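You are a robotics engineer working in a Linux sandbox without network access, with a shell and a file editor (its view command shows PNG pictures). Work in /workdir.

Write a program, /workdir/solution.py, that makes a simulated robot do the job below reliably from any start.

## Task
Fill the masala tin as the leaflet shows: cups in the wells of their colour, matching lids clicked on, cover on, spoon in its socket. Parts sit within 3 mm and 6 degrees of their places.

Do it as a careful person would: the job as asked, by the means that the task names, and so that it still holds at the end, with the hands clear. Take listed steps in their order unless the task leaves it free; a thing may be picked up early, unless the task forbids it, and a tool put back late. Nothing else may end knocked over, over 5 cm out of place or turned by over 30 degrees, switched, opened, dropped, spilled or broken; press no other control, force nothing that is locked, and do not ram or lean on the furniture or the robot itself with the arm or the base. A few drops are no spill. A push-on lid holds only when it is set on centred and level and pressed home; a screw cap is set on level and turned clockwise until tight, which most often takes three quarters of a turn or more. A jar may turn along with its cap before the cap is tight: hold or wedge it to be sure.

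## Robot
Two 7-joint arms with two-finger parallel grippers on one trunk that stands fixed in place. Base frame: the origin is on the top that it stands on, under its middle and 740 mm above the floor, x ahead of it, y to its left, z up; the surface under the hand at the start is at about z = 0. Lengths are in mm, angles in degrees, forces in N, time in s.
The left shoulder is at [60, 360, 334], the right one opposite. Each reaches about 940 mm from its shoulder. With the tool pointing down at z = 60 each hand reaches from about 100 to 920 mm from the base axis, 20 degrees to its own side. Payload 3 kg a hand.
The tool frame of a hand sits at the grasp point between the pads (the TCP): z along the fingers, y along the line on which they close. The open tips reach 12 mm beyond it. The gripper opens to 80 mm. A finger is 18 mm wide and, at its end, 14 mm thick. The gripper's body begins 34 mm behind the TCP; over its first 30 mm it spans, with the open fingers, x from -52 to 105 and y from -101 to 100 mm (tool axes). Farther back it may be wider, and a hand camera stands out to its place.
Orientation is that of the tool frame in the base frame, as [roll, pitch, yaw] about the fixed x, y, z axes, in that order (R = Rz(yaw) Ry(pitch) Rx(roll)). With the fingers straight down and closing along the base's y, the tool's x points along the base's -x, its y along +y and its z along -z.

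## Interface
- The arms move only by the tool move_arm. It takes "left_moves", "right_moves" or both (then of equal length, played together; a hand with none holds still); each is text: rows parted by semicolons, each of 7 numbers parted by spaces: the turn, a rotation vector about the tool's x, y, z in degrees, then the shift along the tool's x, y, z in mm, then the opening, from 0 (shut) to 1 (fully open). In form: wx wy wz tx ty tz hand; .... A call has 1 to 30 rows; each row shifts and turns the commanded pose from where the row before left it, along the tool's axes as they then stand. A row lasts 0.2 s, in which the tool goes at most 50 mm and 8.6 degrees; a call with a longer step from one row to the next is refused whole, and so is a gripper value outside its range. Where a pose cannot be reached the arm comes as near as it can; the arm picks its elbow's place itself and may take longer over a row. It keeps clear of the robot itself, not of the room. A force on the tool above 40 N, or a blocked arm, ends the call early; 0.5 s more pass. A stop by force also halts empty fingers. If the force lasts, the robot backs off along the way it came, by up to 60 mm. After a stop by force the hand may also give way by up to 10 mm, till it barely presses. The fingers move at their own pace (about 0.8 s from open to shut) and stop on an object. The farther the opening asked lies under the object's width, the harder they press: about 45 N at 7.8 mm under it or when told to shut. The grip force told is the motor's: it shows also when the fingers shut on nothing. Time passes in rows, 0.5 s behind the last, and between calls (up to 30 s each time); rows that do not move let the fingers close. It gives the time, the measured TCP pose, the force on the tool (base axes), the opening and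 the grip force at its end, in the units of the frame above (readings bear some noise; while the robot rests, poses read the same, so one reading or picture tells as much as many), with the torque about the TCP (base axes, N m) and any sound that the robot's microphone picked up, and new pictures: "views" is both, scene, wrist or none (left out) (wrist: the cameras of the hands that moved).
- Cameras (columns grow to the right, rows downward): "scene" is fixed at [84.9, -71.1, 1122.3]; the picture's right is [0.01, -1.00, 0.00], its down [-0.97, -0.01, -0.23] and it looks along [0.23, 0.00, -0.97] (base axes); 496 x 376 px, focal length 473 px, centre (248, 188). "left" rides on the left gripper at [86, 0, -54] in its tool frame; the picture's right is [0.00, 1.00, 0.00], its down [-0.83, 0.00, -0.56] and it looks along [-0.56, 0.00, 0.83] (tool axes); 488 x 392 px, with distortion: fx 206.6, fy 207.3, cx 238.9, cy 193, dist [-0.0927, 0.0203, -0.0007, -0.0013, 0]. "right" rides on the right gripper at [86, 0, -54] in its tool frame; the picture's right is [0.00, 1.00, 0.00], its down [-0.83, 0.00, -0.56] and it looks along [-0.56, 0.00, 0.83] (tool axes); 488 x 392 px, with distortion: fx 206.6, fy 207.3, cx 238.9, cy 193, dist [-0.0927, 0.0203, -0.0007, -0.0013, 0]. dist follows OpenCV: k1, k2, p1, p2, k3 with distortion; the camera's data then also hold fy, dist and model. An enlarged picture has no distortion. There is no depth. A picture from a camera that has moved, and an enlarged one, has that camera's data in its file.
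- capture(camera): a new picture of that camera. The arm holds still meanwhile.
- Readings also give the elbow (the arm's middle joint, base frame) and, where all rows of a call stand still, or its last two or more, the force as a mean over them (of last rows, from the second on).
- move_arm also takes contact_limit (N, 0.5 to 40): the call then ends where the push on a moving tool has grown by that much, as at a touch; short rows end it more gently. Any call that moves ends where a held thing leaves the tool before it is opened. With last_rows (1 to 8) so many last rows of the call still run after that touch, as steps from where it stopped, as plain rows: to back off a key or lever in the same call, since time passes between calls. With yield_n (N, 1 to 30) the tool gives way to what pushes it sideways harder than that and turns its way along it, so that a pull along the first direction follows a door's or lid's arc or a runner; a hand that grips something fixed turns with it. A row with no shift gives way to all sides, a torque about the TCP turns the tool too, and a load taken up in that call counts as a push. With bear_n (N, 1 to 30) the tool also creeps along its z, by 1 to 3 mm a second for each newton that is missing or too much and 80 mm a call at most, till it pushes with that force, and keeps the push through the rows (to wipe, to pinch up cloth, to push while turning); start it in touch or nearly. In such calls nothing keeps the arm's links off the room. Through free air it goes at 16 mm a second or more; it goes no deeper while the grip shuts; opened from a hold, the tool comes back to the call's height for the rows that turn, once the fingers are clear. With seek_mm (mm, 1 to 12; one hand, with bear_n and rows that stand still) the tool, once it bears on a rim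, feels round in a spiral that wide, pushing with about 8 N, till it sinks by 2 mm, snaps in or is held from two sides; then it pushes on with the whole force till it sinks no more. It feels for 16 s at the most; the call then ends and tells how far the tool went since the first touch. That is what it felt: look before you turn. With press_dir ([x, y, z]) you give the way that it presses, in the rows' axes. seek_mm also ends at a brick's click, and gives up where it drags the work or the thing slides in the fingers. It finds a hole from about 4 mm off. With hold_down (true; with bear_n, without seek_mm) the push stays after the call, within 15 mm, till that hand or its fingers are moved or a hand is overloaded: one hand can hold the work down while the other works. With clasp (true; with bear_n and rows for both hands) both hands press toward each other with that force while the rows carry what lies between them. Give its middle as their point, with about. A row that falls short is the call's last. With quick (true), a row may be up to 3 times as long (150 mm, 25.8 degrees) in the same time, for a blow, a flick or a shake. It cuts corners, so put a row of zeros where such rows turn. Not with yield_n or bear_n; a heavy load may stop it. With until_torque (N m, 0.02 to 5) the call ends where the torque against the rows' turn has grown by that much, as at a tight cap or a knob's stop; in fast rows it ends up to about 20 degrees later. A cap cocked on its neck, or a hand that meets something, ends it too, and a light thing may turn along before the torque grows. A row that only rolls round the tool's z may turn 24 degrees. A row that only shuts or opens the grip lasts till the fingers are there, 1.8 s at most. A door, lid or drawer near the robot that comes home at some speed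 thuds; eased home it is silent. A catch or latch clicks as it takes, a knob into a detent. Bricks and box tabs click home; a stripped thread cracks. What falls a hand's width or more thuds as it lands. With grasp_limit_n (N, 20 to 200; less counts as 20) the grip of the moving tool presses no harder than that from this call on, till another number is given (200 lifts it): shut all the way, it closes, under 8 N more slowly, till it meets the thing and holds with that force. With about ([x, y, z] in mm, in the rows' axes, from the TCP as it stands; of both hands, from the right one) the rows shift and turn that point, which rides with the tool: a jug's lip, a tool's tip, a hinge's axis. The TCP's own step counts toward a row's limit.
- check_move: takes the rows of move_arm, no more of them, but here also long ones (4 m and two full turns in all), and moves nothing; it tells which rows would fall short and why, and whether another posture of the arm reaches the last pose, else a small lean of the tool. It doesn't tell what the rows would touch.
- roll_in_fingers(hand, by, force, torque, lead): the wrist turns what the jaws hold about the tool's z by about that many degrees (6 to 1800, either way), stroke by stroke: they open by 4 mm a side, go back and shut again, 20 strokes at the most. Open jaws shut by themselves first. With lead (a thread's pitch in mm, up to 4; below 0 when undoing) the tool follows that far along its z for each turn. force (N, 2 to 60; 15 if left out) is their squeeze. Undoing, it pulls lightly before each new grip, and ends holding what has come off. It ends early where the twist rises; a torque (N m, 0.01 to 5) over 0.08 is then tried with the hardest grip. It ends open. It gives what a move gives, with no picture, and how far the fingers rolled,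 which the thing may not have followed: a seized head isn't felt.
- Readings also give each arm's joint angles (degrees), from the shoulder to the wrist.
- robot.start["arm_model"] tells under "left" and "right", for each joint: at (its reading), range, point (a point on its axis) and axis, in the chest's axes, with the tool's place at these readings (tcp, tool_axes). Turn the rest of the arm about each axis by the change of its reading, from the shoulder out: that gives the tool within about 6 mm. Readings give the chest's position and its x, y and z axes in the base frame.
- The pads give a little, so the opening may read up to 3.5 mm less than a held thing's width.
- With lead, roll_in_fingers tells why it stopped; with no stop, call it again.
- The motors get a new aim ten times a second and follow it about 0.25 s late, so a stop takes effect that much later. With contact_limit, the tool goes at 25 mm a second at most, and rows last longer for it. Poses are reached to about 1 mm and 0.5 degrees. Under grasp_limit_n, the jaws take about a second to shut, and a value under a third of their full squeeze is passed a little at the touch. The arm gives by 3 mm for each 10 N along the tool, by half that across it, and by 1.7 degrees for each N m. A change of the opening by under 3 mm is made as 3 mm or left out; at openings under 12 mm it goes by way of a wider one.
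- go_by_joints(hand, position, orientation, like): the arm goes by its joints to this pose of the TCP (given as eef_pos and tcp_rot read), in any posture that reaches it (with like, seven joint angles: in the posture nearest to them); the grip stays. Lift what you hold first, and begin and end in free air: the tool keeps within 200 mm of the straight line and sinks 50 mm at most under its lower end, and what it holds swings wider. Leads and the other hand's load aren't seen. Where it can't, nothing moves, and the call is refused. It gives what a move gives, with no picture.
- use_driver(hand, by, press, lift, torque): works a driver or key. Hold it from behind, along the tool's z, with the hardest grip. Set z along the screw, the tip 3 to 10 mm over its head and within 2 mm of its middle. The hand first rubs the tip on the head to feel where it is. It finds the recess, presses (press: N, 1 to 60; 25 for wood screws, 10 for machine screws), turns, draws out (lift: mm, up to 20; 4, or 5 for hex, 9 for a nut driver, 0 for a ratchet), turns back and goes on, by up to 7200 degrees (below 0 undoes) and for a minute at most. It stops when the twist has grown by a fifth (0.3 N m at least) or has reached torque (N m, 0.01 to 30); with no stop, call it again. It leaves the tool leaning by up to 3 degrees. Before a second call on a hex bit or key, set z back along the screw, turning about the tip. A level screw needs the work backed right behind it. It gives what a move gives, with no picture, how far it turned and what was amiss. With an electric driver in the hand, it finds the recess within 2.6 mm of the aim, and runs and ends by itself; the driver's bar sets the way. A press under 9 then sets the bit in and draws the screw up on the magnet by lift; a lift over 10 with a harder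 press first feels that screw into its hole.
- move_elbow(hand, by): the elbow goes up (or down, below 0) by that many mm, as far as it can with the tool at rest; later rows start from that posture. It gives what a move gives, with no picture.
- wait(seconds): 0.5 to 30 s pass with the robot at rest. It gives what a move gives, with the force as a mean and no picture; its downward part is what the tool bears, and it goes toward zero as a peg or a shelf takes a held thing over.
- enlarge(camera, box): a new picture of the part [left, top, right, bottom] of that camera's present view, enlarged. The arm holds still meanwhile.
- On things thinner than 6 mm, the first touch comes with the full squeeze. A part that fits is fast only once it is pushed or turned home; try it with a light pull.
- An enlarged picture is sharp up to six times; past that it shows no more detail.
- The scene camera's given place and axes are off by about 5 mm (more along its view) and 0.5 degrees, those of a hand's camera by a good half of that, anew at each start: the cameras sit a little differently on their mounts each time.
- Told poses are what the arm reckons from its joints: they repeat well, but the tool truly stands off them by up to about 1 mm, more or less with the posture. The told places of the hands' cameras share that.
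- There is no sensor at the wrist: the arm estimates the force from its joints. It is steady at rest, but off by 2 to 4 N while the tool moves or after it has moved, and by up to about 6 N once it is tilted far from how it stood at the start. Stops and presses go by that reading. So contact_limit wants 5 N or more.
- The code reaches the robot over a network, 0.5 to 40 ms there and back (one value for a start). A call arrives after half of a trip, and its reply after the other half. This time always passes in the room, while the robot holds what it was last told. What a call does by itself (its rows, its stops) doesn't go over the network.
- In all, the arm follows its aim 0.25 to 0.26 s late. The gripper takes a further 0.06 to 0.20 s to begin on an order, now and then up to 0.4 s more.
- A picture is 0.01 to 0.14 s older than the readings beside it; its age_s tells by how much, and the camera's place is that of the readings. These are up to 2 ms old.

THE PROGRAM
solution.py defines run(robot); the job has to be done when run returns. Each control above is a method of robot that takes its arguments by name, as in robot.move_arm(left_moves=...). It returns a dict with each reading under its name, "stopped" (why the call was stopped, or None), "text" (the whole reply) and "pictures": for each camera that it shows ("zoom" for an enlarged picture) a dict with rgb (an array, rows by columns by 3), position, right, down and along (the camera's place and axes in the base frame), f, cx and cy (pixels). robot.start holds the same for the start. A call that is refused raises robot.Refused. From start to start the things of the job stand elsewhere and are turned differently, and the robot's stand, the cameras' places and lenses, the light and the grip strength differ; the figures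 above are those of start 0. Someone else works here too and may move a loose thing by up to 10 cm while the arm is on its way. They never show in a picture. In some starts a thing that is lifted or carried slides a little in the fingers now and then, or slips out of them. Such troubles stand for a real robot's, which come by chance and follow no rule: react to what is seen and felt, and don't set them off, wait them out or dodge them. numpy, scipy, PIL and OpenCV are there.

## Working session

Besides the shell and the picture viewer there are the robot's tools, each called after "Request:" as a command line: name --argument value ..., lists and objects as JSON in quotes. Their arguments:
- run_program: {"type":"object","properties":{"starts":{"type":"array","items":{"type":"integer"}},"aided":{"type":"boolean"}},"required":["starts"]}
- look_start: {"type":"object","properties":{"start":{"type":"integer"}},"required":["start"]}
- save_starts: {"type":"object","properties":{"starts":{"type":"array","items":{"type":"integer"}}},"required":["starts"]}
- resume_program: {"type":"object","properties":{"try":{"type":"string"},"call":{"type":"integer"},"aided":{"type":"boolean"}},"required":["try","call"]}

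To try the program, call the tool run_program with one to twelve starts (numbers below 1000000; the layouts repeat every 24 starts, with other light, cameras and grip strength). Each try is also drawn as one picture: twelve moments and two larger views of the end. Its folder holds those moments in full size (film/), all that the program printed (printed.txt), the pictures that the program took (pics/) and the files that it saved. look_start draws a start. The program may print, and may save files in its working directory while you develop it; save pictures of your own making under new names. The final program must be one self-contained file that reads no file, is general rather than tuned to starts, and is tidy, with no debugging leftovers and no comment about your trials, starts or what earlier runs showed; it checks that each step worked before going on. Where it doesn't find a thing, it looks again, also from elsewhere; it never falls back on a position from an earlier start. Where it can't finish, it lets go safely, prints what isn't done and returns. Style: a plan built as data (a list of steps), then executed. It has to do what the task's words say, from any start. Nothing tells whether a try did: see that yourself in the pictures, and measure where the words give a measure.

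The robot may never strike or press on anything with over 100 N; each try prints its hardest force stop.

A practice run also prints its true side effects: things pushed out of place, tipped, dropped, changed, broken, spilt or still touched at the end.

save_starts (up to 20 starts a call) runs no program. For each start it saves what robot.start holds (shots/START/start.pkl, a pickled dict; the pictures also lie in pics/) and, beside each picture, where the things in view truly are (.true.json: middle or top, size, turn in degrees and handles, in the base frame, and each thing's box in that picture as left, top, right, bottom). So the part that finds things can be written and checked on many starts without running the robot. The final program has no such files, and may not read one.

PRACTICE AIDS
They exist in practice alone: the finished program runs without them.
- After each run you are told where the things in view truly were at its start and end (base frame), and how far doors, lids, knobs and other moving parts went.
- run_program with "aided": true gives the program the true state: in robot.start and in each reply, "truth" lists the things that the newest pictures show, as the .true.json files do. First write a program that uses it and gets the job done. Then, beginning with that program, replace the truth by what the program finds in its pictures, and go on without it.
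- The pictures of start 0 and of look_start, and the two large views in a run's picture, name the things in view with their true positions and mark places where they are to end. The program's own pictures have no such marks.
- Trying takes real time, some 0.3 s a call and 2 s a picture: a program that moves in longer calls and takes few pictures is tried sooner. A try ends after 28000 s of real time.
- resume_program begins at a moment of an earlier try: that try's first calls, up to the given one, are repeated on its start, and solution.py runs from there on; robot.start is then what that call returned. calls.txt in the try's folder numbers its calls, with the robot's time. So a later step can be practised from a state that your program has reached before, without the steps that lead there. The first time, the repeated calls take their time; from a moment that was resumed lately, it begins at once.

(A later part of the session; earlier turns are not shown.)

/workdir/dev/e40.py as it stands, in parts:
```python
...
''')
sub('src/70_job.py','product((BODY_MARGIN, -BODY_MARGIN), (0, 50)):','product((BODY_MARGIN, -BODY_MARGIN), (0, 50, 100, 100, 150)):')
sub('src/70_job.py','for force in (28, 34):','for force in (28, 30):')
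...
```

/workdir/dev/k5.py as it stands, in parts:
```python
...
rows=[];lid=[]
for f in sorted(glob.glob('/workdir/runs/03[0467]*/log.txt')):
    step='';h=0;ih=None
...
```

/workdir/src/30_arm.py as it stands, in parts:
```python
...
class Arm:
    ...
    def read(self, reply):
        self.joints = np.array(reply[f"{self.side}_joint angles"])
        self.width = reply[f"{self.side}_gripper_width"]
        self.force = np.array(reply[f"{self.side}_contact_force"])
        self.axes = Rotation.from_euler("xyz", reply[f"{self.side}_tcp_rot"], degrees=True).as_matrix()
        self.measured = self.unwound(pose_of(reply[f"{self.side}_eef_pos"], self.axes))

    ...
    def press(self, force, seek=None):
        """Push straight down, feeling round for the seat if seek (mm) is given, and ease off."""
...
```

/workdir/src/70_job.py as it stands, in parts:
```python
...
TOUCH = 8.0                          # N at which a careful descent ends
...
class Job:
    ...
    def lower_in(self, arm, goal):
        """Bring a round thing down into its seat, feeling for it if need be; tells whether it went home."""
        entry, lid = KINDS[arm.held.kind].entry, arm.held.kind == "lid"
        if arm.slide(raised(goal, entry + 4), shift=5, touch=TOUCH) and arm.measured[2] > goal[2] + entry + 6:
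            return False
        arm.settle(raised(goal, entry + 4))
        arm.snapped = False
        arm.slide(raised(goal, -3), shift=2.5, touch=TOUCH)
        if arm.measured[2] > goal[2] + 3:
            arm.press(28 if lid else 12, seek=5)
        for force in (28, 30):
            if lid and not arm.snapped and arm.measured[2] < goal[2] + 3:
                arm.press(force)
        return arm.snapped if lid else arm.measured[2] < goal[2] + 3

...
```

```bash
cd /workdir; for f in runs/03[67]_start*/log.txt; do awk -v f=$f '/^# STEP/{s=$3" "$4} /seek_mm/{print f, s, prev; print "      ->", $0} {prev=$0}' $f; done | sed -e 's/runs\///; s/\/log.txt//; s/\["stopped in row.*//; s/{.contact_limit.: 8.0}//' | cut -c1-200 | head -80
```

```text
036_start124 coriander lid       l move 502.40 [384.2,-132.1,69.0,224.7,-0.6] F [0.8,-0.5,-1.0] w 13.60  
      ->       l move 508.20 [384.2,-131.2,62.3,224.7,-0.3] F [-0.3,0.7,2.3] w 13.40 {'bear_n': 28, 'seek_mm': 5} ['the left tool went since the first touch: [-0.1, 1.7, -7.0]', 'heard: snap', 'stoppe
036_start130 mustard cup       l move 328.80 [300.0,-186.5,44.6,358.5,-0.2] F [0.6,0.8,0.1] w 48.80  
      ->       l move 331.40 [298.8,-185.4,35.6,358.7,-0.2] F [0.5,0.1,1.2] w 48.70 {'bear_n': 12, 'seek_mm': 5} ['the left tool went since the first touch: [-1.1, 1.2, -9.0]', 'stopped in row 2 (left
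036_start130 coriander lid       l move 578.70 [403.1,-129.7,69.8,254.1,-0.1] F [0.8,-0.1,-0.2] w 13.10  
      ->       l move 589.80 [402.5,-128.6,62.8,254.1,-0.4] F [-0.5,1.8,3.2] w 13.20 {'bear_n': 28, 'seek_mm': 5} ['the left tool went since the first touch: [-1.0, 2.1, -7.0]', 'heard: snap', 'stoppe
036_start130 cumin lid       r move 616.70 [332.5,-125.8,69.3,312.7,0.4] F [-0.4,0.1,0.3] w 13.40  
      ->       r move 620.90 [332.2,-127.0,62.2,313.1,0.9] F [-3.0,-2.1,9.2] w 13.20 {'bear_n': 28, 'seek_mm': 5} ['the right tool went since the first touch: [-0.4, -1.5, -6.8]', 'heard: snap', 'stop
036_start131 turmeric cup       r move 327.40 [417.6,111.8,45.3,555.3,-0.1] F [-0.4,-0.5,1.1] w 48.20  
      ->       r move 332.40 [418.5,109.7,35.2,555.3,0.8] F [-1.2,-0.6,2.2] w 48.10 {'bear_n': 12, 'seek_mm': 5} ['the right tool went since the first touch: [0.6, -2.1, -9.7]', 'stopped in row 2 (rig
036_start131 masala lid       r move 542.40 [350.8,110.3,68.6,435.2,-0.7] F [-1.3,-0.8,2.4] w 13.40  
      ->       r move 547.90 [349.7,108.7,63.2,435.2,-1.3] F [-0.8,-0.6,2.4] w 13.40 {'bear_n': 28, 'seek_mm': 5} ['the right tool went since the first touch: [-1.5, -2.0, -5.4]', 'heard: snap', 'stop
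036_start131 coriander lid       l move 604.90 [386.5,169.5,68.9,344.4,0.3] F [-0.3,-2.9,5.7] w 13.40  
      ->       l move 611.30 [385.3,168.3,62.8,344.2,0.0] F [-1.3,-1.2,1.0] w 13.40 {'bear_n': 28, 'seek_mm': 5} ['the left tool went since the first touch: [-1.2, -0.5, -5.5]', 'heard: snap', 'stoppe
037_start156 cumin cup       l move 358.10 [316.6,114.3,44.5,315.1,-0.5] F [0.2,0.4,0.3] w 48.30  
      ->       l move 360.60 [316.8,114.1,35.5,315.2,-0.3] F [1.5,0.4,1.2] w 48.30 {'bear_n': 12, 'seek_mm': 5} ['the left tool went since the first touch: [0.0, 0.0, -8.5]', 'stopped in row 2 (left h
037_start156 mustard cup       l move 384.20 [281.8,54.1,43.9,360.7,-0.1] F [0.5,-0.3,0.4] w 48.10  
      ->       l move 386.60 [281.4,54.6,35.1,360.6,0.0] F [-0.1,0.3,0.4] w 48.10 {'bear_n': 12, 'seek_mm': 5} ['the left tool went since the first touch: [-0.1, 0.1, -8.3]', 'stopped in row 2 (left h
037_start157 mustard cup       l move 295.00 [271.5,-95.0,43.8,359.5,0.0] F [-0.3,1.2,0.8] w 48.40  
      ->       l move 312.60 [269.3,-89.1,35.6,360.8,-0.4] F [-2.7,-3.3,8.5] w 48.40 {'bear_n': 12, 'seek_mm': 5} ['the left tool went since the first touch: [-2.1, 5.9, -0.2]']
037_start158 cumin cup       r move 470.00 [313.9,269.2,42.7,675.2,-0.2] F [0.9,2.5,1.1] w 48.70  
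      ->       r move 484.10 [303.6,268.5,42.5,675.0,-0.3] F [0.3,-1.2,6.2] w 48.70 {'bear_n': 12, 'seek_mm': 5} ['the right tool went since the first touch: [-10.6, -1.3, -0.2]']
037_start158 cumin cup       r move 493.50 [314.3,270.6,42.8,675.4,-0.5] F [0.3,0.2,0.6] w 48.70  
      ->       r move 500.90 [317.5,266.3,32.1,675.4,-0.4] F [0.6,1.4,0.2] w 48.70 {'bear_n': 12, 'seek_mm': 5} ['the right tool went since the first touch: [3.4, -4.3, -10.1]', 'stopped in row 2 (rig
037_start159 masala cup       l move 130.60 [344.7,-163.7,44.1,269.8,-0.5] F [-1.5,-1.0,1.2] w 49.00  
      ->       l move 133.10 [343.7,-162.4,35.8,269.8,-0.5] F [-1.8,-1.1,-0.2] w 49.00 {'bear_n': 12, 'seek_mm': 5} ['the left tool went since the first touch: [-0.7, 1.2, -8.5]', 'stopped in row 2 (l
037_start159 fennel cup       l move 157.70 [310.0,-222.9,43.8,255.2,-0.1] F [-0.1,-1.2,-0.5] w 48.50  
      ->       l move 175.20 [311.6,-216.9,35.6,255.0,-0.3] F [-2.6,-1.2,4.4] w 48.50 {'bear_n': 12, 'seek_mm': 5} ['the left tool went since the first touch: [1.3, 5.3, -0.4]']
037_start159 mustard cup       l move 311.30 [278.0,-157.3,44.4,179.6,-0.7] F [-2.3,0.8,1.0] w 49.00  
      ->       l move 313.90 [277.0,-155.5,35.4,179.6,-0.6] F [-1.9,0.8,2.1] w 49.00 {'bear_n': 12, 'seek_mm': 5} ['the left tool went since the first touch: [-0.9, 1.5, -8.8]', 'stopped in row 2 (lef
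037_start159 masala lid       r move 535.00 [348.2,-155.7,67.4,329.6,-0.5] F [1.0,1.8,0.5] w 13.60  
      ->       r move 541.10 [347.3,-157.1,63.8,329.6,-0.7] F [-0.3,1.1,-0.2] w 13.60 {'bear_n': 28, 'seek_mm': 5} ['the right tool went since the first touch: [-1.6, -1.5, -2.6]', 'heard: snap', 'sto
037_start161 masala lid       l move 586.30 [367.5,95.8,66.1,1021.8,2.7] F [-0.3,0.4,1.1] w 13.40  
      ->       l move 593.20 [365.2,97.5,63.3,1021.9,2.7] F [-3.0,0.5,7.5] w 13.30 {'bear_n': 28, 'seek_mm': 5} ['the left tool went since the first touch: [-2.2, 2.0, -2.8]', 'heard: snap', 'stopped 
037_start162 mustard lid       l move 559.90 [293.2,-128.4,66.7,299.8,9.6] F [-0.9,2.0,2.3] w 13.40  
      ->       l move 573.30 [290.0,-127.0,64.6,300.2,8.8] F [2.0,1.1,3.2] w 13.40 {'bear_n': 28, 'seek_mm': 5} ['the left tool went since the first touch: [-3.0, 1.2, -1.6]', 'heard: snap', 'stopped 
037_start163 mustard cup       l move 406.60 [275.2,36.1,44.7,717.5,-0.2] F [0.7,0.0,-0.6] w 48.80  
      ->       l move 424.60 [272.4,38.6,35.8,719.9,-0.5] F [2.4,0.6,3.5] w 48.80 {'bear_n': 12, 'seek_mm': 5} ['the left tool went since the first touch: [-2.9, 1.9, -0.3]']
037_start165 turmeric lid       l move 619.60 [406.5,-43.7,68.4,654.8,-0.1] F [-0.3,0.4,0.6] w 13.40  
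      ->       l move 624.10 [407.9,-45.1,63.1,654.7,-0.4] F [-1.3,-0.5,2.2] w 13.40 {'bear_n': 28, 'seek_mm': 5} ['the left tool went since the first touch: [1.2, -1.4, -5.4]', 'heard: snap', 'stoppe
037_start166 chilli cup       r move 167.00 [376.6,-220.1,44.2,853.9,-0.4] F [-1.7,-1.4,0.9] w 49.00  
      ->       r move 169.50 [376.3,-220.4,35.9,853.8,0.1] F [0.5,-0.1,0.7] w 49.00 {'bear_n': 12, 'seek_mm': 5} ['the right tool went since the first touch: [-0.1, -0.2, -8.2]', 'stopped in row 2 (ri
```

```bash
cd /workdir; python3 - <<'E'
p='src/70_job.py'; s=open(p).read()
a='''        if arm.measured[2] > goal[2] + 3:
            arm.press(28 if lid else 12, seek=5)
'''
b='''        for force, seek in [(28, 5)] if lid else [(TOUCH, None), (12, 5)]:
            if arm.measured[2] > goal[2] + 3:
                arm.press(force, seek)
'''
assert s.count(a)==1; open(p,'w').write(s.replace(a,b))
E
cat src/10_kin.py src/20_bench.py
```

```text
# ------------------------------------------------------ arm model and clearance

BODY_MARGIN, THING_MARGIN, JOINT_MARGIN = 22.0, 2.0, 3.0
LEAST_BERTH, WIDE_BERTH = 6.0, 30.0
FREE_HEIGHT = 104.0                  # a TCP this high passes over all that stands on the table
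SHOULDER_ROOM = 208.0                # the robot keeps a wrist this far from the other arm's shoulder
AMPLE = 25.0                         # more slack than this is no better

# Spheres (x, y, z, radius) that wrap the gripper's body and camera, in tool axes.
PALM = np.array([(0, y, -52, 19) for y in np.linspace(-85, 85, 9)]
                + [(0, y, -78, 25) for y in np.linspace(-77, 77, 5)]
                + [(0, y, -117, 24) for y in (-72, 78)]
                + [(-37, 0, -60, 22), (52, 0, -73, 11), (88, 0, -55, 21)], float)
# The post between the arms: its foot and bracket, then its leaning pole.
POST_FOOT = np.array([(*xy, z, 22) for xy in 34 * unit(np.arange(0, 360, 30)) for z in (5, 28)] + [(0, 0, 60, 32)]
                     + [(x, y, 99, 15) for x in range(-90, 51, 20) for y in (-13, 13)], float)
POST_POLE = np.array([(-8 - 0.2 * z, 0, z, 24) for z in range(60, 900, 35)], float)
# Styles of posture, as joint angles for a hand straight ahead: elbow up or swivelled, then elbow out or wrist turned in.
PLAIN_STYLES = [(-swivel, 10, swivel, 125, 0, 45, 0) for swivel in (0, -35, 35)]
ODD_STYLES = [np.array(style) * (side, 1, side, 1, side, 1, side) for side in (1, -1)
              for style in ((-60, 75, 65, 160, -80, 100, 60), (-50, 60, 50, 110, -80, 40, 0), (-20, 20, 0, 155, 135, -8, -135))]


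def hand_spheres(opening):
    fingers = [(x, side * (opening / 2 + y), z, radius) for side in (-1, 1)
               for x, y, z, radius in ((-3, 7, 5, 7), (3, 7, 5, 7), (0, 9, -7, 10), (0, 15, -24, 13))]
    return np.vstack([PALM, fingers])


def sphere_gap(these, those):
    """Least gap between two sets of spheres, for each case of the batch."""
    a, b = these[..., :3], those[..., :3]
    squared = (a * a).sum(-1)[..., :, None] + (b * b).sum(-1)[..., None, :] - 2 * a @ np.swapaxes(b, -1, -2)
    return (np.sqrt(np.maximum(squared, 0)) - these[..., :, None, 3] - those[..., None, :, 3]).min((-1, -2))


@dataclass
class Leaflet:
    """The standing leaflet, by the middle of its foot edge, that edge's bearing and half its width."""
    foot: np.ndarray
    along: float
    half: float

    def gap(self, spheres):
        offset = spheres[..., :2] - self.foot
        z = spheres[..., 2]
        before = (LEAFLET_LEAN * z - offset @ unit(self.along - 90)) / np.hypot(1, LEAFLET_LEAN)
        beside = np.abs(offset @ unit(self.along)) - self.half
        apart = np.stack([before, beside, z - LEAFLET_HEIGHT], -1)
        return length(np.maximum(apart, 0)) + np.minimum(apart.max(-1), 0) - spheres[..., 3]


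@dataclass
class Room:
    """What a moving arm has to keep clear of."""
    robot: np.ndarray                # spheres of the other arm and the pole
    shoulder: np.ndarray             # the other arm's shoulder
    columns: np.ndarray              # upright tubes on the table: x, y, bore, radius, top
    leaflet: Leaflet
    margin: float = BODY_MARGIN      # to keep from the robot itself
    berth: float = LEAST_BERTH       # to keep from the leaflet, whose place is known less well than the others'

    def gap(self, spheres):
        """Least gap from the spheres to the things in the room, for each case of the batch."""
        offset = spheres[..., :2] - self.leaflet.foot
        walls = np.minimum(WALL_BEHIND - offset[..., 0], WALL_BESIDE - np.abs(offset[..., 1])) - spheres[..., 3]
        gaps = [walls.min(-1), self.leaflet.gap(spheres).min(-1) - self.berth, sphere_gap(spheres, POST_FOOT)]
        if len(self.columns):
            x, y, bore, radius, top = self.columns.T
            away = np.hypot(spheres[..., 0, None] - x, spheres[..., 1, None] - y)
            beside = np.maximum(np.maximum(away - radius, bore - away), 0)
            above = np.maximum(spheres[..., 2, None] - top, 0)
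            gaps.append((np.hypot(beside, above) - spheres[..., 3, None]).min((-1, -2)))
        return np.min(gaps, 0)


class Chain:
    """One arm's kinematics and shape, for batches of joint angles."""

    def __init__(self, model, chest):
        self.at, self.limits = np.array(model["at"]), np.array(model["range"])
        self.points = np.array(model["point"]) + chest
        self.axes = np.array(model["axis"])
        self.axes /= length(self.axes)[:, None]
        self.cross = np.cross(np.eye(3), self.axes[:, None])
        self.tool = np.eye(4)
        self.tool[:3, :3] = Rotation.from_matrix(np.array(model["tool_axes"]).T).as_matrix()
        self.tool[:3, 3] = np.array(model["tcp"]) + chest
        self.base = self.points[0, :2]
        self.sense = np.sign(self.axes[0, 2])

        shoulder, _, upper, elbow, wrist, _, flange = self.points
        up = -self.tool[:3, 2]
        fore = self.axes[4] * np.sign(self.axes[4] @ (elbow - wrist))
        parts = {
            "base": [(-1, at_height(self.base, z), r) for z, r in ((30, 82), (85, 81), (140, 75), (200, 70), (260, 72))]
                    + [(-1, at_height(self.base + (x, y), 5), 52) for x in (-105, -50) for y in (-45, 45)]
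                    + [(0, shoulder + s * self.axes[1], 68) for s in (-58, 0, 58)],
            "upper": [(2, shoulder + t * (upper - shoulder), 62) for t in (0.3, 0.55, 0.8)],
            "elbow": [(3, elbow + s * self.axes[3], 64) for s in (-50, 50)] + [(4, wrist + d * fore, 60) for d in (310, 240)],
            "wrist": [(4, wrist + d * fore + s * self.axes[5], r) for d, s, r in ((160, 60, 42), (80, 75, 38), (0, 70, 50))]
                     + [(5, wrist, 55)] + [(5, flange + d * up, 46) for d in (160, 100, 40)],
        }
        flat = [(name, *sphere) for name, spheres in parts.items() for sphere in spheres]
        self.part = np.array([name for name, *_ in flat])
        self.link = np.array([link for _, link, _, _ in flat])
        self.centres = np.array([np.r_[centre, 1] for _, _, centre, _ in flat])
        self.radii = np.array([radius for *_, radius in flat], float)

    def links(self, joints):
        """Each link's displacement from the model's posture, then the fixed base's."""
        angle = np.radians(joints - self.at)[..., None, None]
        turn = np.eye(3) + np.sin(angle) * self.cross + (1 - np.cos(angle)) * (self.cross @ self.cross)
        moves = np.tile(np.eye(4), (len(joints), 8, 1, 1))
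        moves[:, :7, :3, :3] = turn
        moves[:, :7, :3, 3] = self.points - (turn @ self.points[..., None])[..., 0]
        for i in range(1, 7):
            moves[:, i] = moves[:, i - 1] @ moves[:, i]
        return moves

    def forward(self, joints):
        return self.links(joints)[:, 6] @ self.tool

    def solve(self, joints, poses, rounds):
        """Least joint motion toward the poses; also tells where they were reached."""
        wanted = tool_axes(poses)
        for i in range(rounds + 1):
            moves = self.links(joints)[:, :7]
            tool = moves[:, 6] @ self.tool
            shift = (poses[:, :3] - tool[:, :3, 3]) / 300
            turn = np.cross(tool[:, :3, :3], wanted, axis=1).sum(-1) / 2
            error = np.hstack([shift, turn])
            if i == rounds or np.abs(error).max() < 1e-3:
                break
            axes = (moves[..., :3, :3] @ self.axes[..., None])[..., 0]
            points = (moves[..., :3, :3] @ self.points[..., None])[..., 0] + moves[..., :3, 3]
            rates = np.concatenate([np.cross(axes, tool[:, None, :3, 3] - points) / 300, axes], -1)
            weights = np.linalg.solve(np.swapaxes(rates, 1, 2) @ rates + 1e-3 * np.eye(6), error[..., None])
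            step = np.degrees(rates @ weights)[..., 0]
            step *= np.minimum(1, 25 / (np.abs(step).max(1, keepdims=True) + 1e-9))
            joints = np.clip(joints + step, *self.limits.T)
        facing = (tool[:, :3, :3] * wanted).sum((1, 2)) > 2
        return joints, facing & (length(error) < 0.012)

    def postures(self, poses, styles):
        """Postures in these styles that reach the poses, and which pose each is for."""
        which = np.repeat(np.arange(len(poses)), len(styles))
        swing, middle = bearing(poses[which, :2] - self.base), self.limits[6].mean()
        seeds = np.tile(np.array(styles, float), (len(poses), 1))
        seeds[:, 0] += self.sense * swing
        seeds[:, 6] = wrap(seeds[:, 6] + self.sense * (swing - poses[which, 3]) - middle) + middle
        joints, reached = self.solve(np.clip(seeds, *self.limits.T), poses[which], 25)
        return joints[reached], which[reached]

    def spheres(self, joints, opening, load=None):
        """Spheres of the arm's links, and of the hand with what it holds."""
        moves = self.links(joints)
        arm = (moves[:, self.link] @ self.centres[..., None])[..., 0]
        arm[..., 3] = self.radii
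        local = hand_spheres(opening)
        local = np.broadcast_to(local, (len(joints), *local.shape))
        if load is not None:
            local = np.concatenate([local, np.broadcast_to(load, (len(joints), *load.shape[-2:]))], 1)
        tool = moves[:, 6] @ self.tool
        centres = local[..., :3] @ np.swapaxes(tool[:, :3, :3], 1, 2) + tool[:, None, :3, 3]
        return arm, np.concatenate([centres, local[..., 3:]], -1)

    def slack(self, joints, room, opening, load=None):
        """How much room these postures leave, in mm or the like; below zero they won't do."""
        arm, hand = self.spheres(joints, opening, load)
        own, bare = arm[:, np.isin(self.part, ("base", "upper"))], hand[:, :len(hand_spheres(opening))]
        outer = np.concatenate([arm[:, self.part == "wrist"], bare], 1)
        limbs = arm[:, self.part != "base"]
        palm = hand[:, :len(PALM)]
        body = np.minimum(sphere_gap(outer, own), sphere_gap(np.concatenate([limbs, bare], 1), room.robot))
        body = np.minimum(body, sphere_gap(palm, arm[:, self.part == "elbow"]))
        body = np.minimum(body, length(arm[:, self.link == 5][:, 0, :3] - room.shoulder) - SHOULDER_ROOM)
        things = np.minimum(room.gap(hand), room.gap(limbs) - 15)
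        things = np.minimum(things, (palm[..., 2] - palm[..., 3]).min(1))
        things = np.minimum(things, (limbs[..., 2] - limbs[..., 3]).min(1) - 15)
        if load is not None:
            held = hand[:, bare.shape[1]:]
            things = np.minimum(things, np.minimum(sphere_gap(held, own), sphere_gap(held, room.robot)) + 8)
        ends = np.minimum(joints - self.limits[:, 0], self.limits[:, 1] - joints).min(1)
        ends = np.minimum(ends, joints[:, 3] - 35)
        return np.min([body - room.margin, 2.5 * (things - THING_MARGIN), 2.5 * (ends - JOINT_MARGIN)], 0).clip(None, AMPLE)

    def sweep(self, joints, ways, room, opening, load=None):
        """Follow a batch of ways (rows of poses) from these postures: the last postures and the least slack."""
        joints = np.array(np.broadcast_to(joints, (len(ways), 7)))
        least = np.full(len(ways), AMPLE)
        if load is not None:
            load = np.broadcast_to(load, (len(ways), *load.shape[-2:]))
        for leg in range(1, ways.shape[1]):
            start, change = ways[:, leg - 1], ways[:, leg] - ways[:, leg - 1]
            steps = int(max(length(change[:, :3]).max() / 30, length(change[:, 3:]).max() / 12)) + 1
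            for share in np.arange(1, steps + 1) / steps:
                live = np.flatnonzero(least > -AMPLE)
                if len(live):
                    joints[live], reached = self.solve(joints[live], (start + share * change)[live], 4)
                    slack = self.slack(joints[live], room, opening, None if load is None else load[live])
                    least[live] = np.minimum(least[live], np.where(reached, slack, -np.inf))
        return joints, least

    def swing(self, starts, ends, room, opening):
        """Least slack of moves by the joints; the tool also has to stay above all that stands on the table."""
        starts, ends = np.broadcast_arrays(np.atleast_2d(starts), np.atleast_2d(ends))
        first, last = self.forward(starts)[:, 2, 3], self.forward(ends)[:, 2, 3]
        floor = np.maximum(np.minimum(first, FREE_HEIGHT) - 12, np.minimum(first, last).clip(None, 250) - 60)
        least = np.full(len(starts), AMPLE)
        for share in np.linspace(0, 1, int(np.abs(ends - starts).max() / 6) + 3)[1:]:
            live = np.flatnonzero(least > -AMPLE)
            if len(live):
                joints = (starts + share * (ends - starts))[live]
                aloft = 2.5 * (self.forward(joints)[:, 2, 3] - floor[live])
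                least[live] = np.min([least[live], self.slack(joints, room, opening), aloft], 0)
        return least

    def is_direct(self, start, end):
        """Moved by the joints, the tool stays near the straight line and hardly sinks."""
        tool = self.forward(np.linspace(start, end, 25))[:, :3, 3]
        offset, line = tool - tool[0], tool[-1] - tool[0]
        along = np.clip(offset @ line / (line @ line + 1e-9), 0, 1)
        return length(offset - np.outer(along, line)).max() < 170 and tool[:, 2].min() > tool[[0, -1], 2].min() - 35


# ------------------------------------------------------------ what lies where

LYING = 60.0                         # a cup or lid that leans more has fallen over


@dataclass
class Hold:
    """How a hand has a thing."""
    offset: tuple                    # the TCP in the thing's axes
    width: float                     # what the fingers read on it
    opening: float                   # the opening that goes round it
    turn: float = 0.0                # the hand's heading and pitch against the thing's
    lean: float = 0.0
    anyhow: bool = False             # it is taken as if it stood upright, and may turn in the fingers

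    def fits(self, width, play):
        return abs(width - self.width) < play + 11 * self.anyhow

    def between(self, place, pose):
        """This hold as it is with the thing at the place and the hand at the pose."""
        turn, lean = pose[3:] - place[3:]
        return replace(self, offset=(pose[:3] - place[:3]) @ thing_axes(place), turn=turn, lean=lean)

    def facing(self, thing, headings):
        """The places that the thing counts as having when taken at these headings; of a slant, the part along each is kept."""
        kind, places = KINDS[thing.kind], turned(thing.place, headings)
        places[:, 4] *= 0 if self.anyhow else unit(places[:, 3] - thing.place[3])[:, 0]
        places[:, :3] += (thing_axes(thing.place) - thing_axes(places)) @ ((0, 0, kind.waist) if self.anyhow else kind.hold.offset)
        return places

    def hand(self, places):
        """The hand's poses that bring the thing to these places."""
        return np.concatenate([places[..., :3] + thing_axes(places) @ self.offset,
                               places[..., 3:] + (self.turn, self.lean)], -1)

    def on(self, thing, headings):
        """The hand's poses that take the thing at these headings."""
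        return self.hand(self.facing(thing, headings))

    def place(self, pose):
        """The thing's place with the hand at this pose."""
        place = pose - (0, 0, 0, self.turn, self.lean)
        place[:3] -= thing_axes(place) @ self.offset
        return place

    def load(self, thing):
        """The thing's spheres in tool axes."""
        spheres = thing.spheres()
        spheres[:, :3] = (spheres[:, :3] - self.offset) @ tool_axes(np.array([0, 0, 0, self.turn, self.lean]))
        return spheres


@dataclass
class Kind:
    """How a kind of thing stands in the way, and how it is handled."""
    columns: tuple                   # upright tubes: distance along its heading, bore, radius, top
    hold: Hold = None                # the usual one
    heights: tuple = ()              # heights to carry it at, the lowest first
    entry: float = 0.0               # how far it sinks into its seat
    zoom: float = 2.0                # how much a close look at it is enlarged
    waist: float = 0.0               # where along its axis its bulk lies
    on_edge: tuple = (13, 30)        # left at this height and slant, it rocks onto its underside

    @property
    def top(self):
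        return self.columns[0][3]


KINDS = {
    "tin": Kind(((0, RIM_BORE, TIN_RADIUS, RIM_TOP), (0, 0, RIM_BORE, WELL_TOP), (SOCKET_ARM, 0, SOCKET_RADIUS, SOCKET_TOP))),
    "cup": Kind(((0, 0, CUP_RADIUS, CUP_HEIGHT),),
                Hold((0, 0, 32), 48.5, 59), heights=(66, 104), entry=10, zoom=3, waist=21),
    "lid": Kind(((0, 0, LID_RADIUS, LID_TOP), (0, 0, LID_KNOB, LID_HEIGHT)),
                Hold((0, 0, 24), 13.2, 36), heights=(76, 104), entry=7, zoom=3, waist=8, on_edge=(34, 66)),
    "cover": Kind(((0, 0, COVER_RADIUS, COVER_TOP), (0, 0, COVER_KNOB, COVER_HEIGHT)),
                  Hold((0, 0, 77), 28.8, 56), heights=(86, 110), entry=15, zoom=1.5, waist=58),
    "spoon": Kind(tuple((along, 0, 8, 6) for along in range(-35, 35, 13)) + ((BOWL_MIDDLE, 0, 16, 8),),
                  Hold((0, 0, 8), 11.5, 46), heights=(70, 100, 140), entry=32,
                  on_edge=(-22, 48)),        # pushed down that far, it turns flat in the fingers
}


def thing_axes(place):
    """A thing's place is given like a pose, with its z axis up at no pitch."""
    return tool_axes(place) * (-1, 1, -1)


@dataclass(eq=False)
class Thing:
    kind: str
    spice: str = ""
    place: np.ndarray = None         # middle of its underside (the spoon's: of its handle); None if not known
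    home: bool = False               # it sits where it belongs, and moves with the tin
    lost: bool = True                # it has to be looked for before its place can be trusted

    @property
    def name(self):
        return f"{self.spice} {self.kind}".strip()

    @property
    def overturned(self):
        return bool(self.spice) and abs(self.place[4]) > LYING

    @property
    def middle(self):
        return self.place[:3] + thing_axes(self.place) @ KINDS[self.kind].hold.offset

    def columns(self):
        axes = thing_axes(self.place)
        return [(*(self.place[:2] + axes[:2] @ (along, 0, top / 2)), bore, radius,
                 self.place[2] + axes[2] @ (along, 0, top) + radius * abs(axes[2, 0]))
                for along, bore, radius, top in KINDS[self.kind].columns]

    def tubes(self):
        """Its columns as far as they hide other things (x, y, bore, radius, bottom, top); the cover's top is glass."""
        return [(x, y, COVER_WINDOW if radius == COVER_RADIUS else bore, radius, self.place[2], top)
                for x, y, bore, radius, top in self.columns()]

    def spheres(self):
        """Spheres round its outline, in its own axes."""
        if self.kind == "spoon":
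            return np.array([(along, 0, 0, radius) for along, _, radius, _ in KINDS["spoon"].columns], float)
        _, _, radius, top = KINDS[self.kind].columns[0]
        centres = np.vstack([ring(radius - 6, z, 8 + int(radius / 4)) for z in {6, max(6, top - 6)}])
        return np.column_stack([centres, np.full(len(centres), 7.0)])


def turned(place, headings):
    """The place at each of these headings."""
    places = np.tile(np.asarray(place, float), (len(headings), 1))
    places[:, 3] = headings
    return places


class Bench:
    """All that is known of the table."""

    def __init__(self):
        things = [Thing(kind) for kind in ("tin", "cover", "spoon")]
        things += [Thing(kind, spice) for kind in ("cup", "lid") for spice in PAINTS]
        self.things = {thing.name: thing for thing in things}
        self.tin = self.things["tin"]
        self.wells = {}              # the middle of each spice's well, in the tin's axes
        self.leaflet = Leaflet(np.array([570.0, 0.0]), 90.0, 2000.0)    # until it is seen: all across the far side

    def known(self, *without):
        return [thing for thing in self.things.values() if thing.place is not None and thing not in without]

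    def trusted(self, *without):
        return [thing for thing in self.known(*without) if not (self.tin if thing.home else thing).lost]

    def lost(self):
        """The things to look for; the tin has to wait while the cover lies askew on it."""
        cover = self.things["cover"]
        hidden = not (cover.lost or cover.home) and cover.place[2] > 12 and length((cover.place - self.tin.place)[:2]) < 200
        return [thing for thing in self.things.values() if thing.lost and not (hidden and thing is self.tin)]

    def columns(self, *without):
        return np.array([column for thing in self.known(*without) for column in thing.columns()]).reshape(-1, 5)

    def tubes(self, *without):
        return [tube for thing in self.trusted(*without) for tube in thing.tubes()]

    def home(self, thing):
        """The place where the thing belongs."""
        centre, heading = self.tin.place[:2], self.tin.place[3]
        if thing.kind == "spoon":
            return np.r_[centre + SOCKET_ARM * unit(heading), SOCKET_FLOOR - HANDLE_END, heading, -90]
        if thing.spice:
            centre = centre + thing_axes(self.tin.place)[:2, :2] @ self.wells[thing.spice]
        return np.r_[centre, {"cup": WELL_FLOOR, "lid": LID_SEAT, "cover": TIN_LEDGE}[thing.kind], heading, 0]

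    def without(self, thing):
        bench = copy(self)
        bench.things = {name: other for name, other in self.things.items() if other is not thing}
        return bench

    def finished(self):
        """A bench on which only the spoon is still to be put away."""
        bench = Bench()
        bench.leaflet, bench.things["cover"].home = self.leaflet, True
        bench.put(bench.tin, self.tin.place)
        return bench

    def with_tin(self, place):
        bench = deepcopy(self)
        bench.put(bench.tin, place)
        return bench

    def put(self, thing, place):
        """Note a thing's place; what the tin holds goes with it."""
        thing.place, thing.lost = place, False
        for part in self.things.values():
            if part.home:
                part.place = self.home(part)
```

```bash
cd /workdir; cat src/40_plan.py
```

```text
# ------------------------------------------------------------------- planning

HOVER, LAST_LOOK = 76.0, 30.0        # a hand looks at a thing from this far before taking it
PARK = np.array([340.0, 500.0, 600.0, 25.0, 0.0])
SHY = 10.0                           # the robot keeps its arms this much farther apart than from itself
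MIRROR = {"left": np.array([1, 1, 1, 1, 1]), "right": np.array([1, -1, 1, -1, 1])}
ALL_ROUND = np.arange(0, 360, 15)
LEANS = (0, 15, -15, 30, -30, 45, 55)
SKEWS = np.array([0, 20, -20, 40, -40])      # taken this far askew, the spoon turns into line as the fingers shut
MEETING = np.array([450.0, -20.0, 200.0, 90.0, -45.0])      # where the spoon is held out to the left hand
RETREAT = np.array([450.0, -180.0, 300.0, 30.0, 0.0])       # where the right hand goes then, to untwist
BY_THE_BOWL = Hold((BOWL_MIDDLE, 0, 0), BOWL_WIDTH, BOWL_WIDTH + 30, lean=90)


def backed(poses, distance, lowest=FREE_HEIGHT):
    """The poses drawn back along the fingers."""
    poses = poses - distance * np.concatenate([tool_axes(poses)[..., 2], np.zeros(poses.shape[:-1] + (2,))], -1)
    return raised(poses, np.maximum(lowest - poses[..., 2], 0))


def on_edge(thing, places):
    """The thing tipped either way at these places: a hand can turn it nearly upright, or from upside down onto its side."""
    height, slant = KINDS[thing.kind].on_edge
    if abs(thing.place[4]) > slant + 95:
        height, slant = 37, 110
    return np.vstack([places + (0, 0, height, 0, side * slant) for side in (-1, 1)])


def holds_on(thing):
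    """The holds by which a thing can be laid elsewhere the right way up, the plainest first."""
    kind, slant = KINDS[thing.kind], thing.place[4]
    usual = kind.hold.offset
    if thing.kind == "spoon":
        return [replace(kind.hold, offset=np.add(usual, (0, 0, lean / 30)), turn=turn, lean=lean)
                for lean in (0, 15, 30) for turn in (0, 180)]
    if thing.overturned:        # by its waist, where a lid is as wide as a cup
        return [Hold((0, 0, kind.waist) - 5 * tool_axes(np.array([0, 0, 0, 0, lean]))[:, 2], 49, 59, lean=lean)
                for lean in (slant - 15, slant - 25, slant, 50 - slant, 35 - slant)]
    return [replace(kind.hold, offset=np.add(usual, (np.clip(lean / 5, -6, 6), 0, abs(lean) / 20)), lean=lean) for lean in LEANS]


@dataclass
class Transfer:
    """One way to take a thing and bring it somewhere."""
    arm: Arm
    hold: Hold
    heading: float                   # the heading that the thing counts as having when it is taken
    posture: np.ndarray              # from which the hand looks at it and goes down to it
    way: np.ndarray                  # the hand's poses: lifted, on the way, over the goal, at the goal
    merit: float


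class Planner:
    """Finds clear ways for one arm at a time, while the other is parked."""

    def __init__(self, arms, bench):
        self.arms, self.bench = arms, bench
        self.parked = {arm: arm.chain.postures((PARK * MIRROR[arm.side])[None], PLAIN_STYLES)[0][0] for arm in arms}
        stops = np.array([(x, y, 300, heading, 0) for x, y in ((380, -40), (400, 250), (400, 500), (290, 600))
                          for heading in range(0, 360, 60)], float)
        self.stops = {arm: arm.chain.postures(stops * MIRROR[arm.side], PLAIN_STYLES[:1])[0] for arm in arms}
        self.styles, self.margin = PLAIN_STYLES, BODY_MARGIN
        self.failed = []             # arms and grasp poses that came to nothing

    def other(self, arm):
        return next(other for other in self.arms if other is not arm)

    def room(self, arm, *without, parked=True):
        """The room round this arm, with the other one as it stands or, for what is yet to be taken, parked."""
        other = self.other(arm)
        joints = self.parked[other] if parked and not arm.held else other.joints
        spheres = other.chain.spheres(joints[None], FULL_OPENING, other.held and other.hold.load(other.held))
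        robot = np.vstack([POST_POLE, np.hstack(spheres)[0] + (0, 0, 0, SHY)])
        return Room(robot, other.chain.points[1], self.bench.columns(*without, arm.held, other.held), self.bench.leaflet, self.margin)

    def route(self, arm, goal, margin):
        """Postures through which the empty hand gets to this one, by up to two stops, or None."""
        chain, stops, ends = arm.chain, self.stops[arm], np.array([arm.joints, goal])
        berth = np.clip(self.bench.leaflet.gap(np.hstack(chain.spheres(ends, arm.opening))).min() - 20, LEAST_BERTH, WIDE_BERTH)
        room = replace(self.room(arm, parked=False), margin=margin, berth=berth)
        needed = min(0, chain.slack(ends, room, arm.opening).min() - 2)
        if chain.swing(arm.joints, goal, room, arm.opening)[0] > needed:
            return [goal]
        firsts = np.flatnonzero(chain.swing(arm.joints, stops, room, arm.opening) > needed)
        lasts = np.flatnonzero(chain.swing(goal, stops, room, arm.opening) > needed)
        pairs = sorted(product(firsts, lasts), key=lambda pair: np.abs(
            np.diff([arm.joints, *stops[list(pair)], goal], axis=0)).max(1).sum() + 60 * (pair[0] != pair[1]))
        for first, last in pairs[:40]:
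            if first == last or chain.swing(stops[first], stops[last], room, arm.opening)[0] > 0:
                return [stops[i] for i in dict.fromkeys((first, last))] + [goal]
        return None

    def is_clear(self, arm, way, thing, opening):
        """The hand can slide through these poses, by what is known now."""
        room = replace(self.room(arm, thing, parked=False), margin=0)
        return arm.chain.sweep(arm.joints, np.array([[arm.pose, *way]]), room, opening)[1][0] > -5

    def outlook(self, arm, poses, parked=True):
        """The best clear posture at one of these poses, or None."""
        joints, which = arm.chain.postures(poses, PLAIN_STYLES)
        if not len(joints):
            return None
        slack = arm.chain.slack(joints, self.room(arm, parked=parked), FULL_OPENING)
        merit = np.where(slack > 0, np.minimum(slack, 12) - 0.5 * which - np.abs(joints[:, 2]) / 30, -np.inf)
        return joints[merit.argmax()] if slack.max() > 0 else None

    def grasps(self, arm, thing, hold, headings):
        """Clear ways down to the thing, the best first: headings, postures over it and at it, slack."""
        poses = hold.on(thing, headings)
        fresh = [not any(arm is tried and length((pose - bad)[:3]) < 20 and abs(wrap(pose[3] - bad[3])) < 50
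                         and abs(pose[4] - bad[4]) < 5 for tried, bad in self.failed) for pose in poses]
        poses, headings = poses[fresh], np.asarray(headings)[fresh]
        above, which = arm.chain.postures(backed(poses, HOVER), self.styles) if len(poses) else ([], [])
        if not len(which):
            return []
        room, opening = self.room(arm, thing), hold.opening
        at, slack = arm.chain.sweep(above, np.stack([backed(poses, HOVER), poses], 1)[which], room, opening)
        slack = np.minimum(slack, arm.chain.slack(above, room, opening))
        best = {which[i]: i for i in np.argsort(slack - np.abs(above[:, 2]) / 20) if slack[i] > 0}
        ease = np.abs(above[:, 6] - arm.chain.limits[6].mean()) / 25
        return [(headings[which[i]], above[i], at[i], slack[i]) for i in sorted(best.values(), key=lambda i: ease[i] - slack[i])]

    def carry(self, arm, thing, hold, joints, starts, goals):
        """For hands that hold the thing at the starts: the best way of each to one of the goals, and its merit."""
        chain, room, load = arm.chain, self.room(arm, thing), hold.load(thing)
        ends = hold.hand(goals)
        postures, which = chain.postures(ends, self.styles)
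        good = np.unique(which[chain.slack(postures, room, hold.width + LOOSE) > 0]) if len(which) else []
        ways, merits = np.zeros((len(starts), 4, 5)), np.full(len(starts), -np.inf)
        if not len(good):
            return ways, merits
        # Each end at the heading that keeps the wrist within its turn, and for each start the least turns only.
        ends, goals = ends[good], goals[good]
        swing = bearing(ends[:, :2] - chain.base) - bearing(starts[:, None, :2] - chain.base)
        roll = (joints[:, 6, None] - chain.limits[6].mean()) * chain.sense
        turn = roll + wrap(swing) - wrap(roll + swing - (ends[:, 3] - starts[:, 3, None]))
        order = np.argsort(np.abs(turn), axis=1)
        order = order[:, np.unique(np.linspace(0, len(ends) - 1, 8).astype(int))]
        start, end = np.repeat(np.arange(len(starts)), order.shape[1]), order.ravel()
        last = ends[end]
        last[:, 3] = starts[start, 3] + turn[start, end]
        bottoms = np.array([hold.place(pose)[2] for pose in starts])
        for rank, (height, bend) in enumerate(product(KINDS[thing.kind].heights, (None, 0.0, 0.6))):
            lifted = raised(starts[start], np.maximum(height - bottoms[start], 0))
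            over = raised(last, np.maximum(height - goals[end, 2], 0))
            between = (lifted + over) / 2
            if bend is not None:
                between = lifted + bend * (over - lifted)
                between[:, 0] = np.maximum(between[:, 0], 370)
            way = np.stack([starts[start], lifted, between, over, last], 1)
            moved, rising = chain.sweep(joints[start], way[:, :2], room, hold.width)
            moved, passing = chain.sweep(moved, way[:, 1:4], room, hold.width, load)
            live = np.flatnonzero(np.minimum(rising, passing) > 0)
            if len(live):
                slack = chain.sweep(moved[live], way[live, 3:], room, hold.width + LOOSE)[1]
                slack = np.min([slack, rising[live], passing[live]], 0)
                for i, merit in zip(live, np.where(slack > 0, slack - np.abs(turn[start, end][live]) / 40 - rank, -np.inf)):
                    if merit > merits[start[i]]:
                        ways[start[i]], merits[start[i]] = way[i, 1:], merit
            if merits.max() > 8 - rank:
                break
        return ways, merits

    def transfer(self, thing, holds, goals, arms=None):
        """The best way to bring the thing to one of the goals, or None; earlier holds are preferred."""
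        askew = np.abs(np.radians(thing.place[4]) * unit(ALL_ROUND)[:, 1]) * KINDS[thing.kind].columns[0][2]
        square = SKEWS if thing.kind == "spoon" else ALL_ROUND[askew < 4.4]
        nearest = sorted(arms or self.arms, key=lambda arm: length(thing.place[:2] - arm.chain.base))
        options = []
        for (rank, hold), arm in product(enumerate(holds), nearest):
            grasps = self.grasps(arm, thing, hold, thing.place[3] + (ALL_ROUND if hold.anyhow else square))[:8]
            if grasps:
                heading, above, at, slack = map(np.array, zip(*grasps))
                ways, merits = self.carry(arm, thing, hold, at, hold.on(thing, heading), goals)
                merits += 2 * np.minimum(slack, 15) - np.arange(len(slack)) / 2 - 3 * rank
                merits -= np.abs(heading - thing.place[3]) / 4 * (thing.kind == "spoon")
                options += [Transfer(arm, hold, heading[i], above[i], ways[i], merits[i])
                            for i in np.flatnonzero(np.isfinite(merits))]
            if any(option.merit > 33 - 3 * rank for option in options):
                break
        return max(options, key=lambda option: option.merit, default=None)

    def homeward(self, thing):
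        """The best way to bring the thing straight to where it belongs (the spoon: to the other hand), or None."""
        home, holds = self.bench.home(thing), [KINDS[thing.kind].hold]
        if thing.kind != "spoon":
            return self.transfer(thing, holds, turned(home, home[3] + ALL_ROUND))
        options = [(-np.inf, None)]
        for taker in self.arms:
            meeting = MEETING * MIRROR[taker.side]
            transfer = self.transfer(thing, holds, meeting[None], [self.other(taker)])
            if transfer:
                pose = BY_THE_BOWL.hand(meeting)
                merit = self.carry(taker, thing, BY_THE_BOWL, self.outlook(taker, pose[None])[None], pose[None], home[None])[1][0]
                options.append((min(transfer.merit, 30 + merit), transfer))
        return max(options, key=lambda option: option[0])[1]

    def onward(self, arm, goals):
        """A way on which the hand brings what it holds to one of these places, or None."""
        for margin in (BODY_MARGIN, BODY_MARGIN - 12) if len(goals) else ():
            with self.supposing(margin=margin):
                ways, merits = self.carry(arm, arm.held, arm.hold, arm.joints[None], arm.pose[None], goals)
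            if np.isfinite(merits[0]):
                return ways[0]
        return None

    def resting_places(self, thing, serves):
        """Places that serve, at a few free spots on the table near the thing, some within each arm's reach."""
        leaflet, others = self.bench.leaflet, self.bench.columns(thing)
        grid = np.array(list(product(range(200, 620, 30), range(-540, 541, 30)))) + (0, leaflet.foot[1])
        headings, free = ALL_ROUND[::3], np.inf
        for along, _, radius, _ in KINDS[thing.kind].columns:
            points = grid[:, None] + along * unit(headings)
            gaps = [(length(points[..., None, :] - others[:, :2]) - others[:, 3]).min(-1),
                    leaflet.gap(at_height(at_height(points, 0), 0)) - 30, TABLE_BESIDE - np.abs(points[..., 1] - leaflet.foot[1])]
            free = np.minimum(free, np.min(gaps, 0) - radius)
        reach = np.array([length(grid - arm.chain.base) for arm in self.arms])
        risk = sum(np.maximum(300 - length(grid - other.place[:2]), 0) for other in self.bench.known(thing) if other.lost)
        order = np.argsort(length(grid - thing.place[:2]) - 4 * np.minimum(free.max(1), 65) + 3 * risk)
        found, tried = [], []
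        for handy in (reach < 660) & (reach.min(0) > 330) & (free.max(1) > 24):
            enough, most = len(found) + 2, len(tried) + 9
            for i in order[handy[order]]:
                if len(found) < enough and len(tried) < most and all(length(grid[i] - other) > 70 for other in tried):
                    tried.append(grid[i])
                    places = turned(np.r_[grid[i], HANDLE_RADIUS * (thing.kind == "spoon"), 0, 0], headings[free[i] > 24])
                    places = list(filter(serves, places)) if thing.kind == "spoon" else list(places) * serves(places[0])
                    found += [places] if places else []
        return np.array(sum(found, [])).reshape(-1, 5)

    @contextmanager
    def supposing(self, **changes):
        """Plan with another bench, other styles or another margin for a while."""
        were = {name: getattr(self, name) for name in changes}
        vars(self).update(changes)
        try:
            yield
        finally:
            vars(self).update(were)

    def is_handy(self, thing):
        """It can be brought straight home from where it is, when its turn comes."""
        with self.supposing(bench=self.bench.finished() if thing.kind == "spoon" else self.bench):
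            transfer = self.homeward(thing)
        return bool(transfer and (thing.kind != "spoon" or transfer.merit > 35))

    def aside(self, thing):
        """The best way to bring a thing that is awkward to take to a place where it is not, or None."""
        with self.supposing(bench=self.bench.without(thing)):
            goals = self.resting_places(thing, lambda place: self.is_handy(replace(thing, place=place)))
        ways = [(holds_on(thing), on_edge(thing, goals) if thing.overturned else goals)]
        if thing.spice and thing.place[4] > 8:
            ways.append(([Hold((0, 0, KINDS[thing.kind].waist + short), 53, opening, anyhow=True)
                          for opening in (69, 62) for short in (2, 7)], goals))
        for (holds, goals), odd in product(ways, (False, True)):
            with self.supposing(styles=PLAIN_STYLES + ODD_STYLES * odd, margin=BODY_MARGIN - 10 * odd):
                transfer = self.transfer(thing, holds, goals) if len(goals) else None
            if transfer:
                return transfer
        return None

    def in_the_way(self, thing):
        """The open cups and loose lids that stand where the fingers would go, the worst first."""
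        fingers = thing.middle[:2] + 35 * unit(thing.place[3] + np.array([90, -90]))
        gaps = {other: length(other.place[:2] - fingers).min() for other in self.bench.known()
                if other.spice not in ("", thing.spice) and not self.bench.things[f"{other.spice} lid"].home}
        return sorted((other for other in gaps if gaps[other] < 65), key=gaps.get)

    def put_away(self, arm):
        """A way on which the hand brings what it holds to a free spot on the table; failing that, straight down."""
        thing = arm.held
        thing.place = arm.hold.place(arm.measured)

        def way_to(places):
            return self.onward(arm, on_edge(thing, places) if abs(arm.hold.lean) > LYING else places)

        way = way_to(self.resting_places(thing, lambda place: thing.kind != "spoon" or way_to(place[None]) is not None))
        return np.array([arm.pose, raised(arm.pose, -thing.place[2])]) if way is None else way
```

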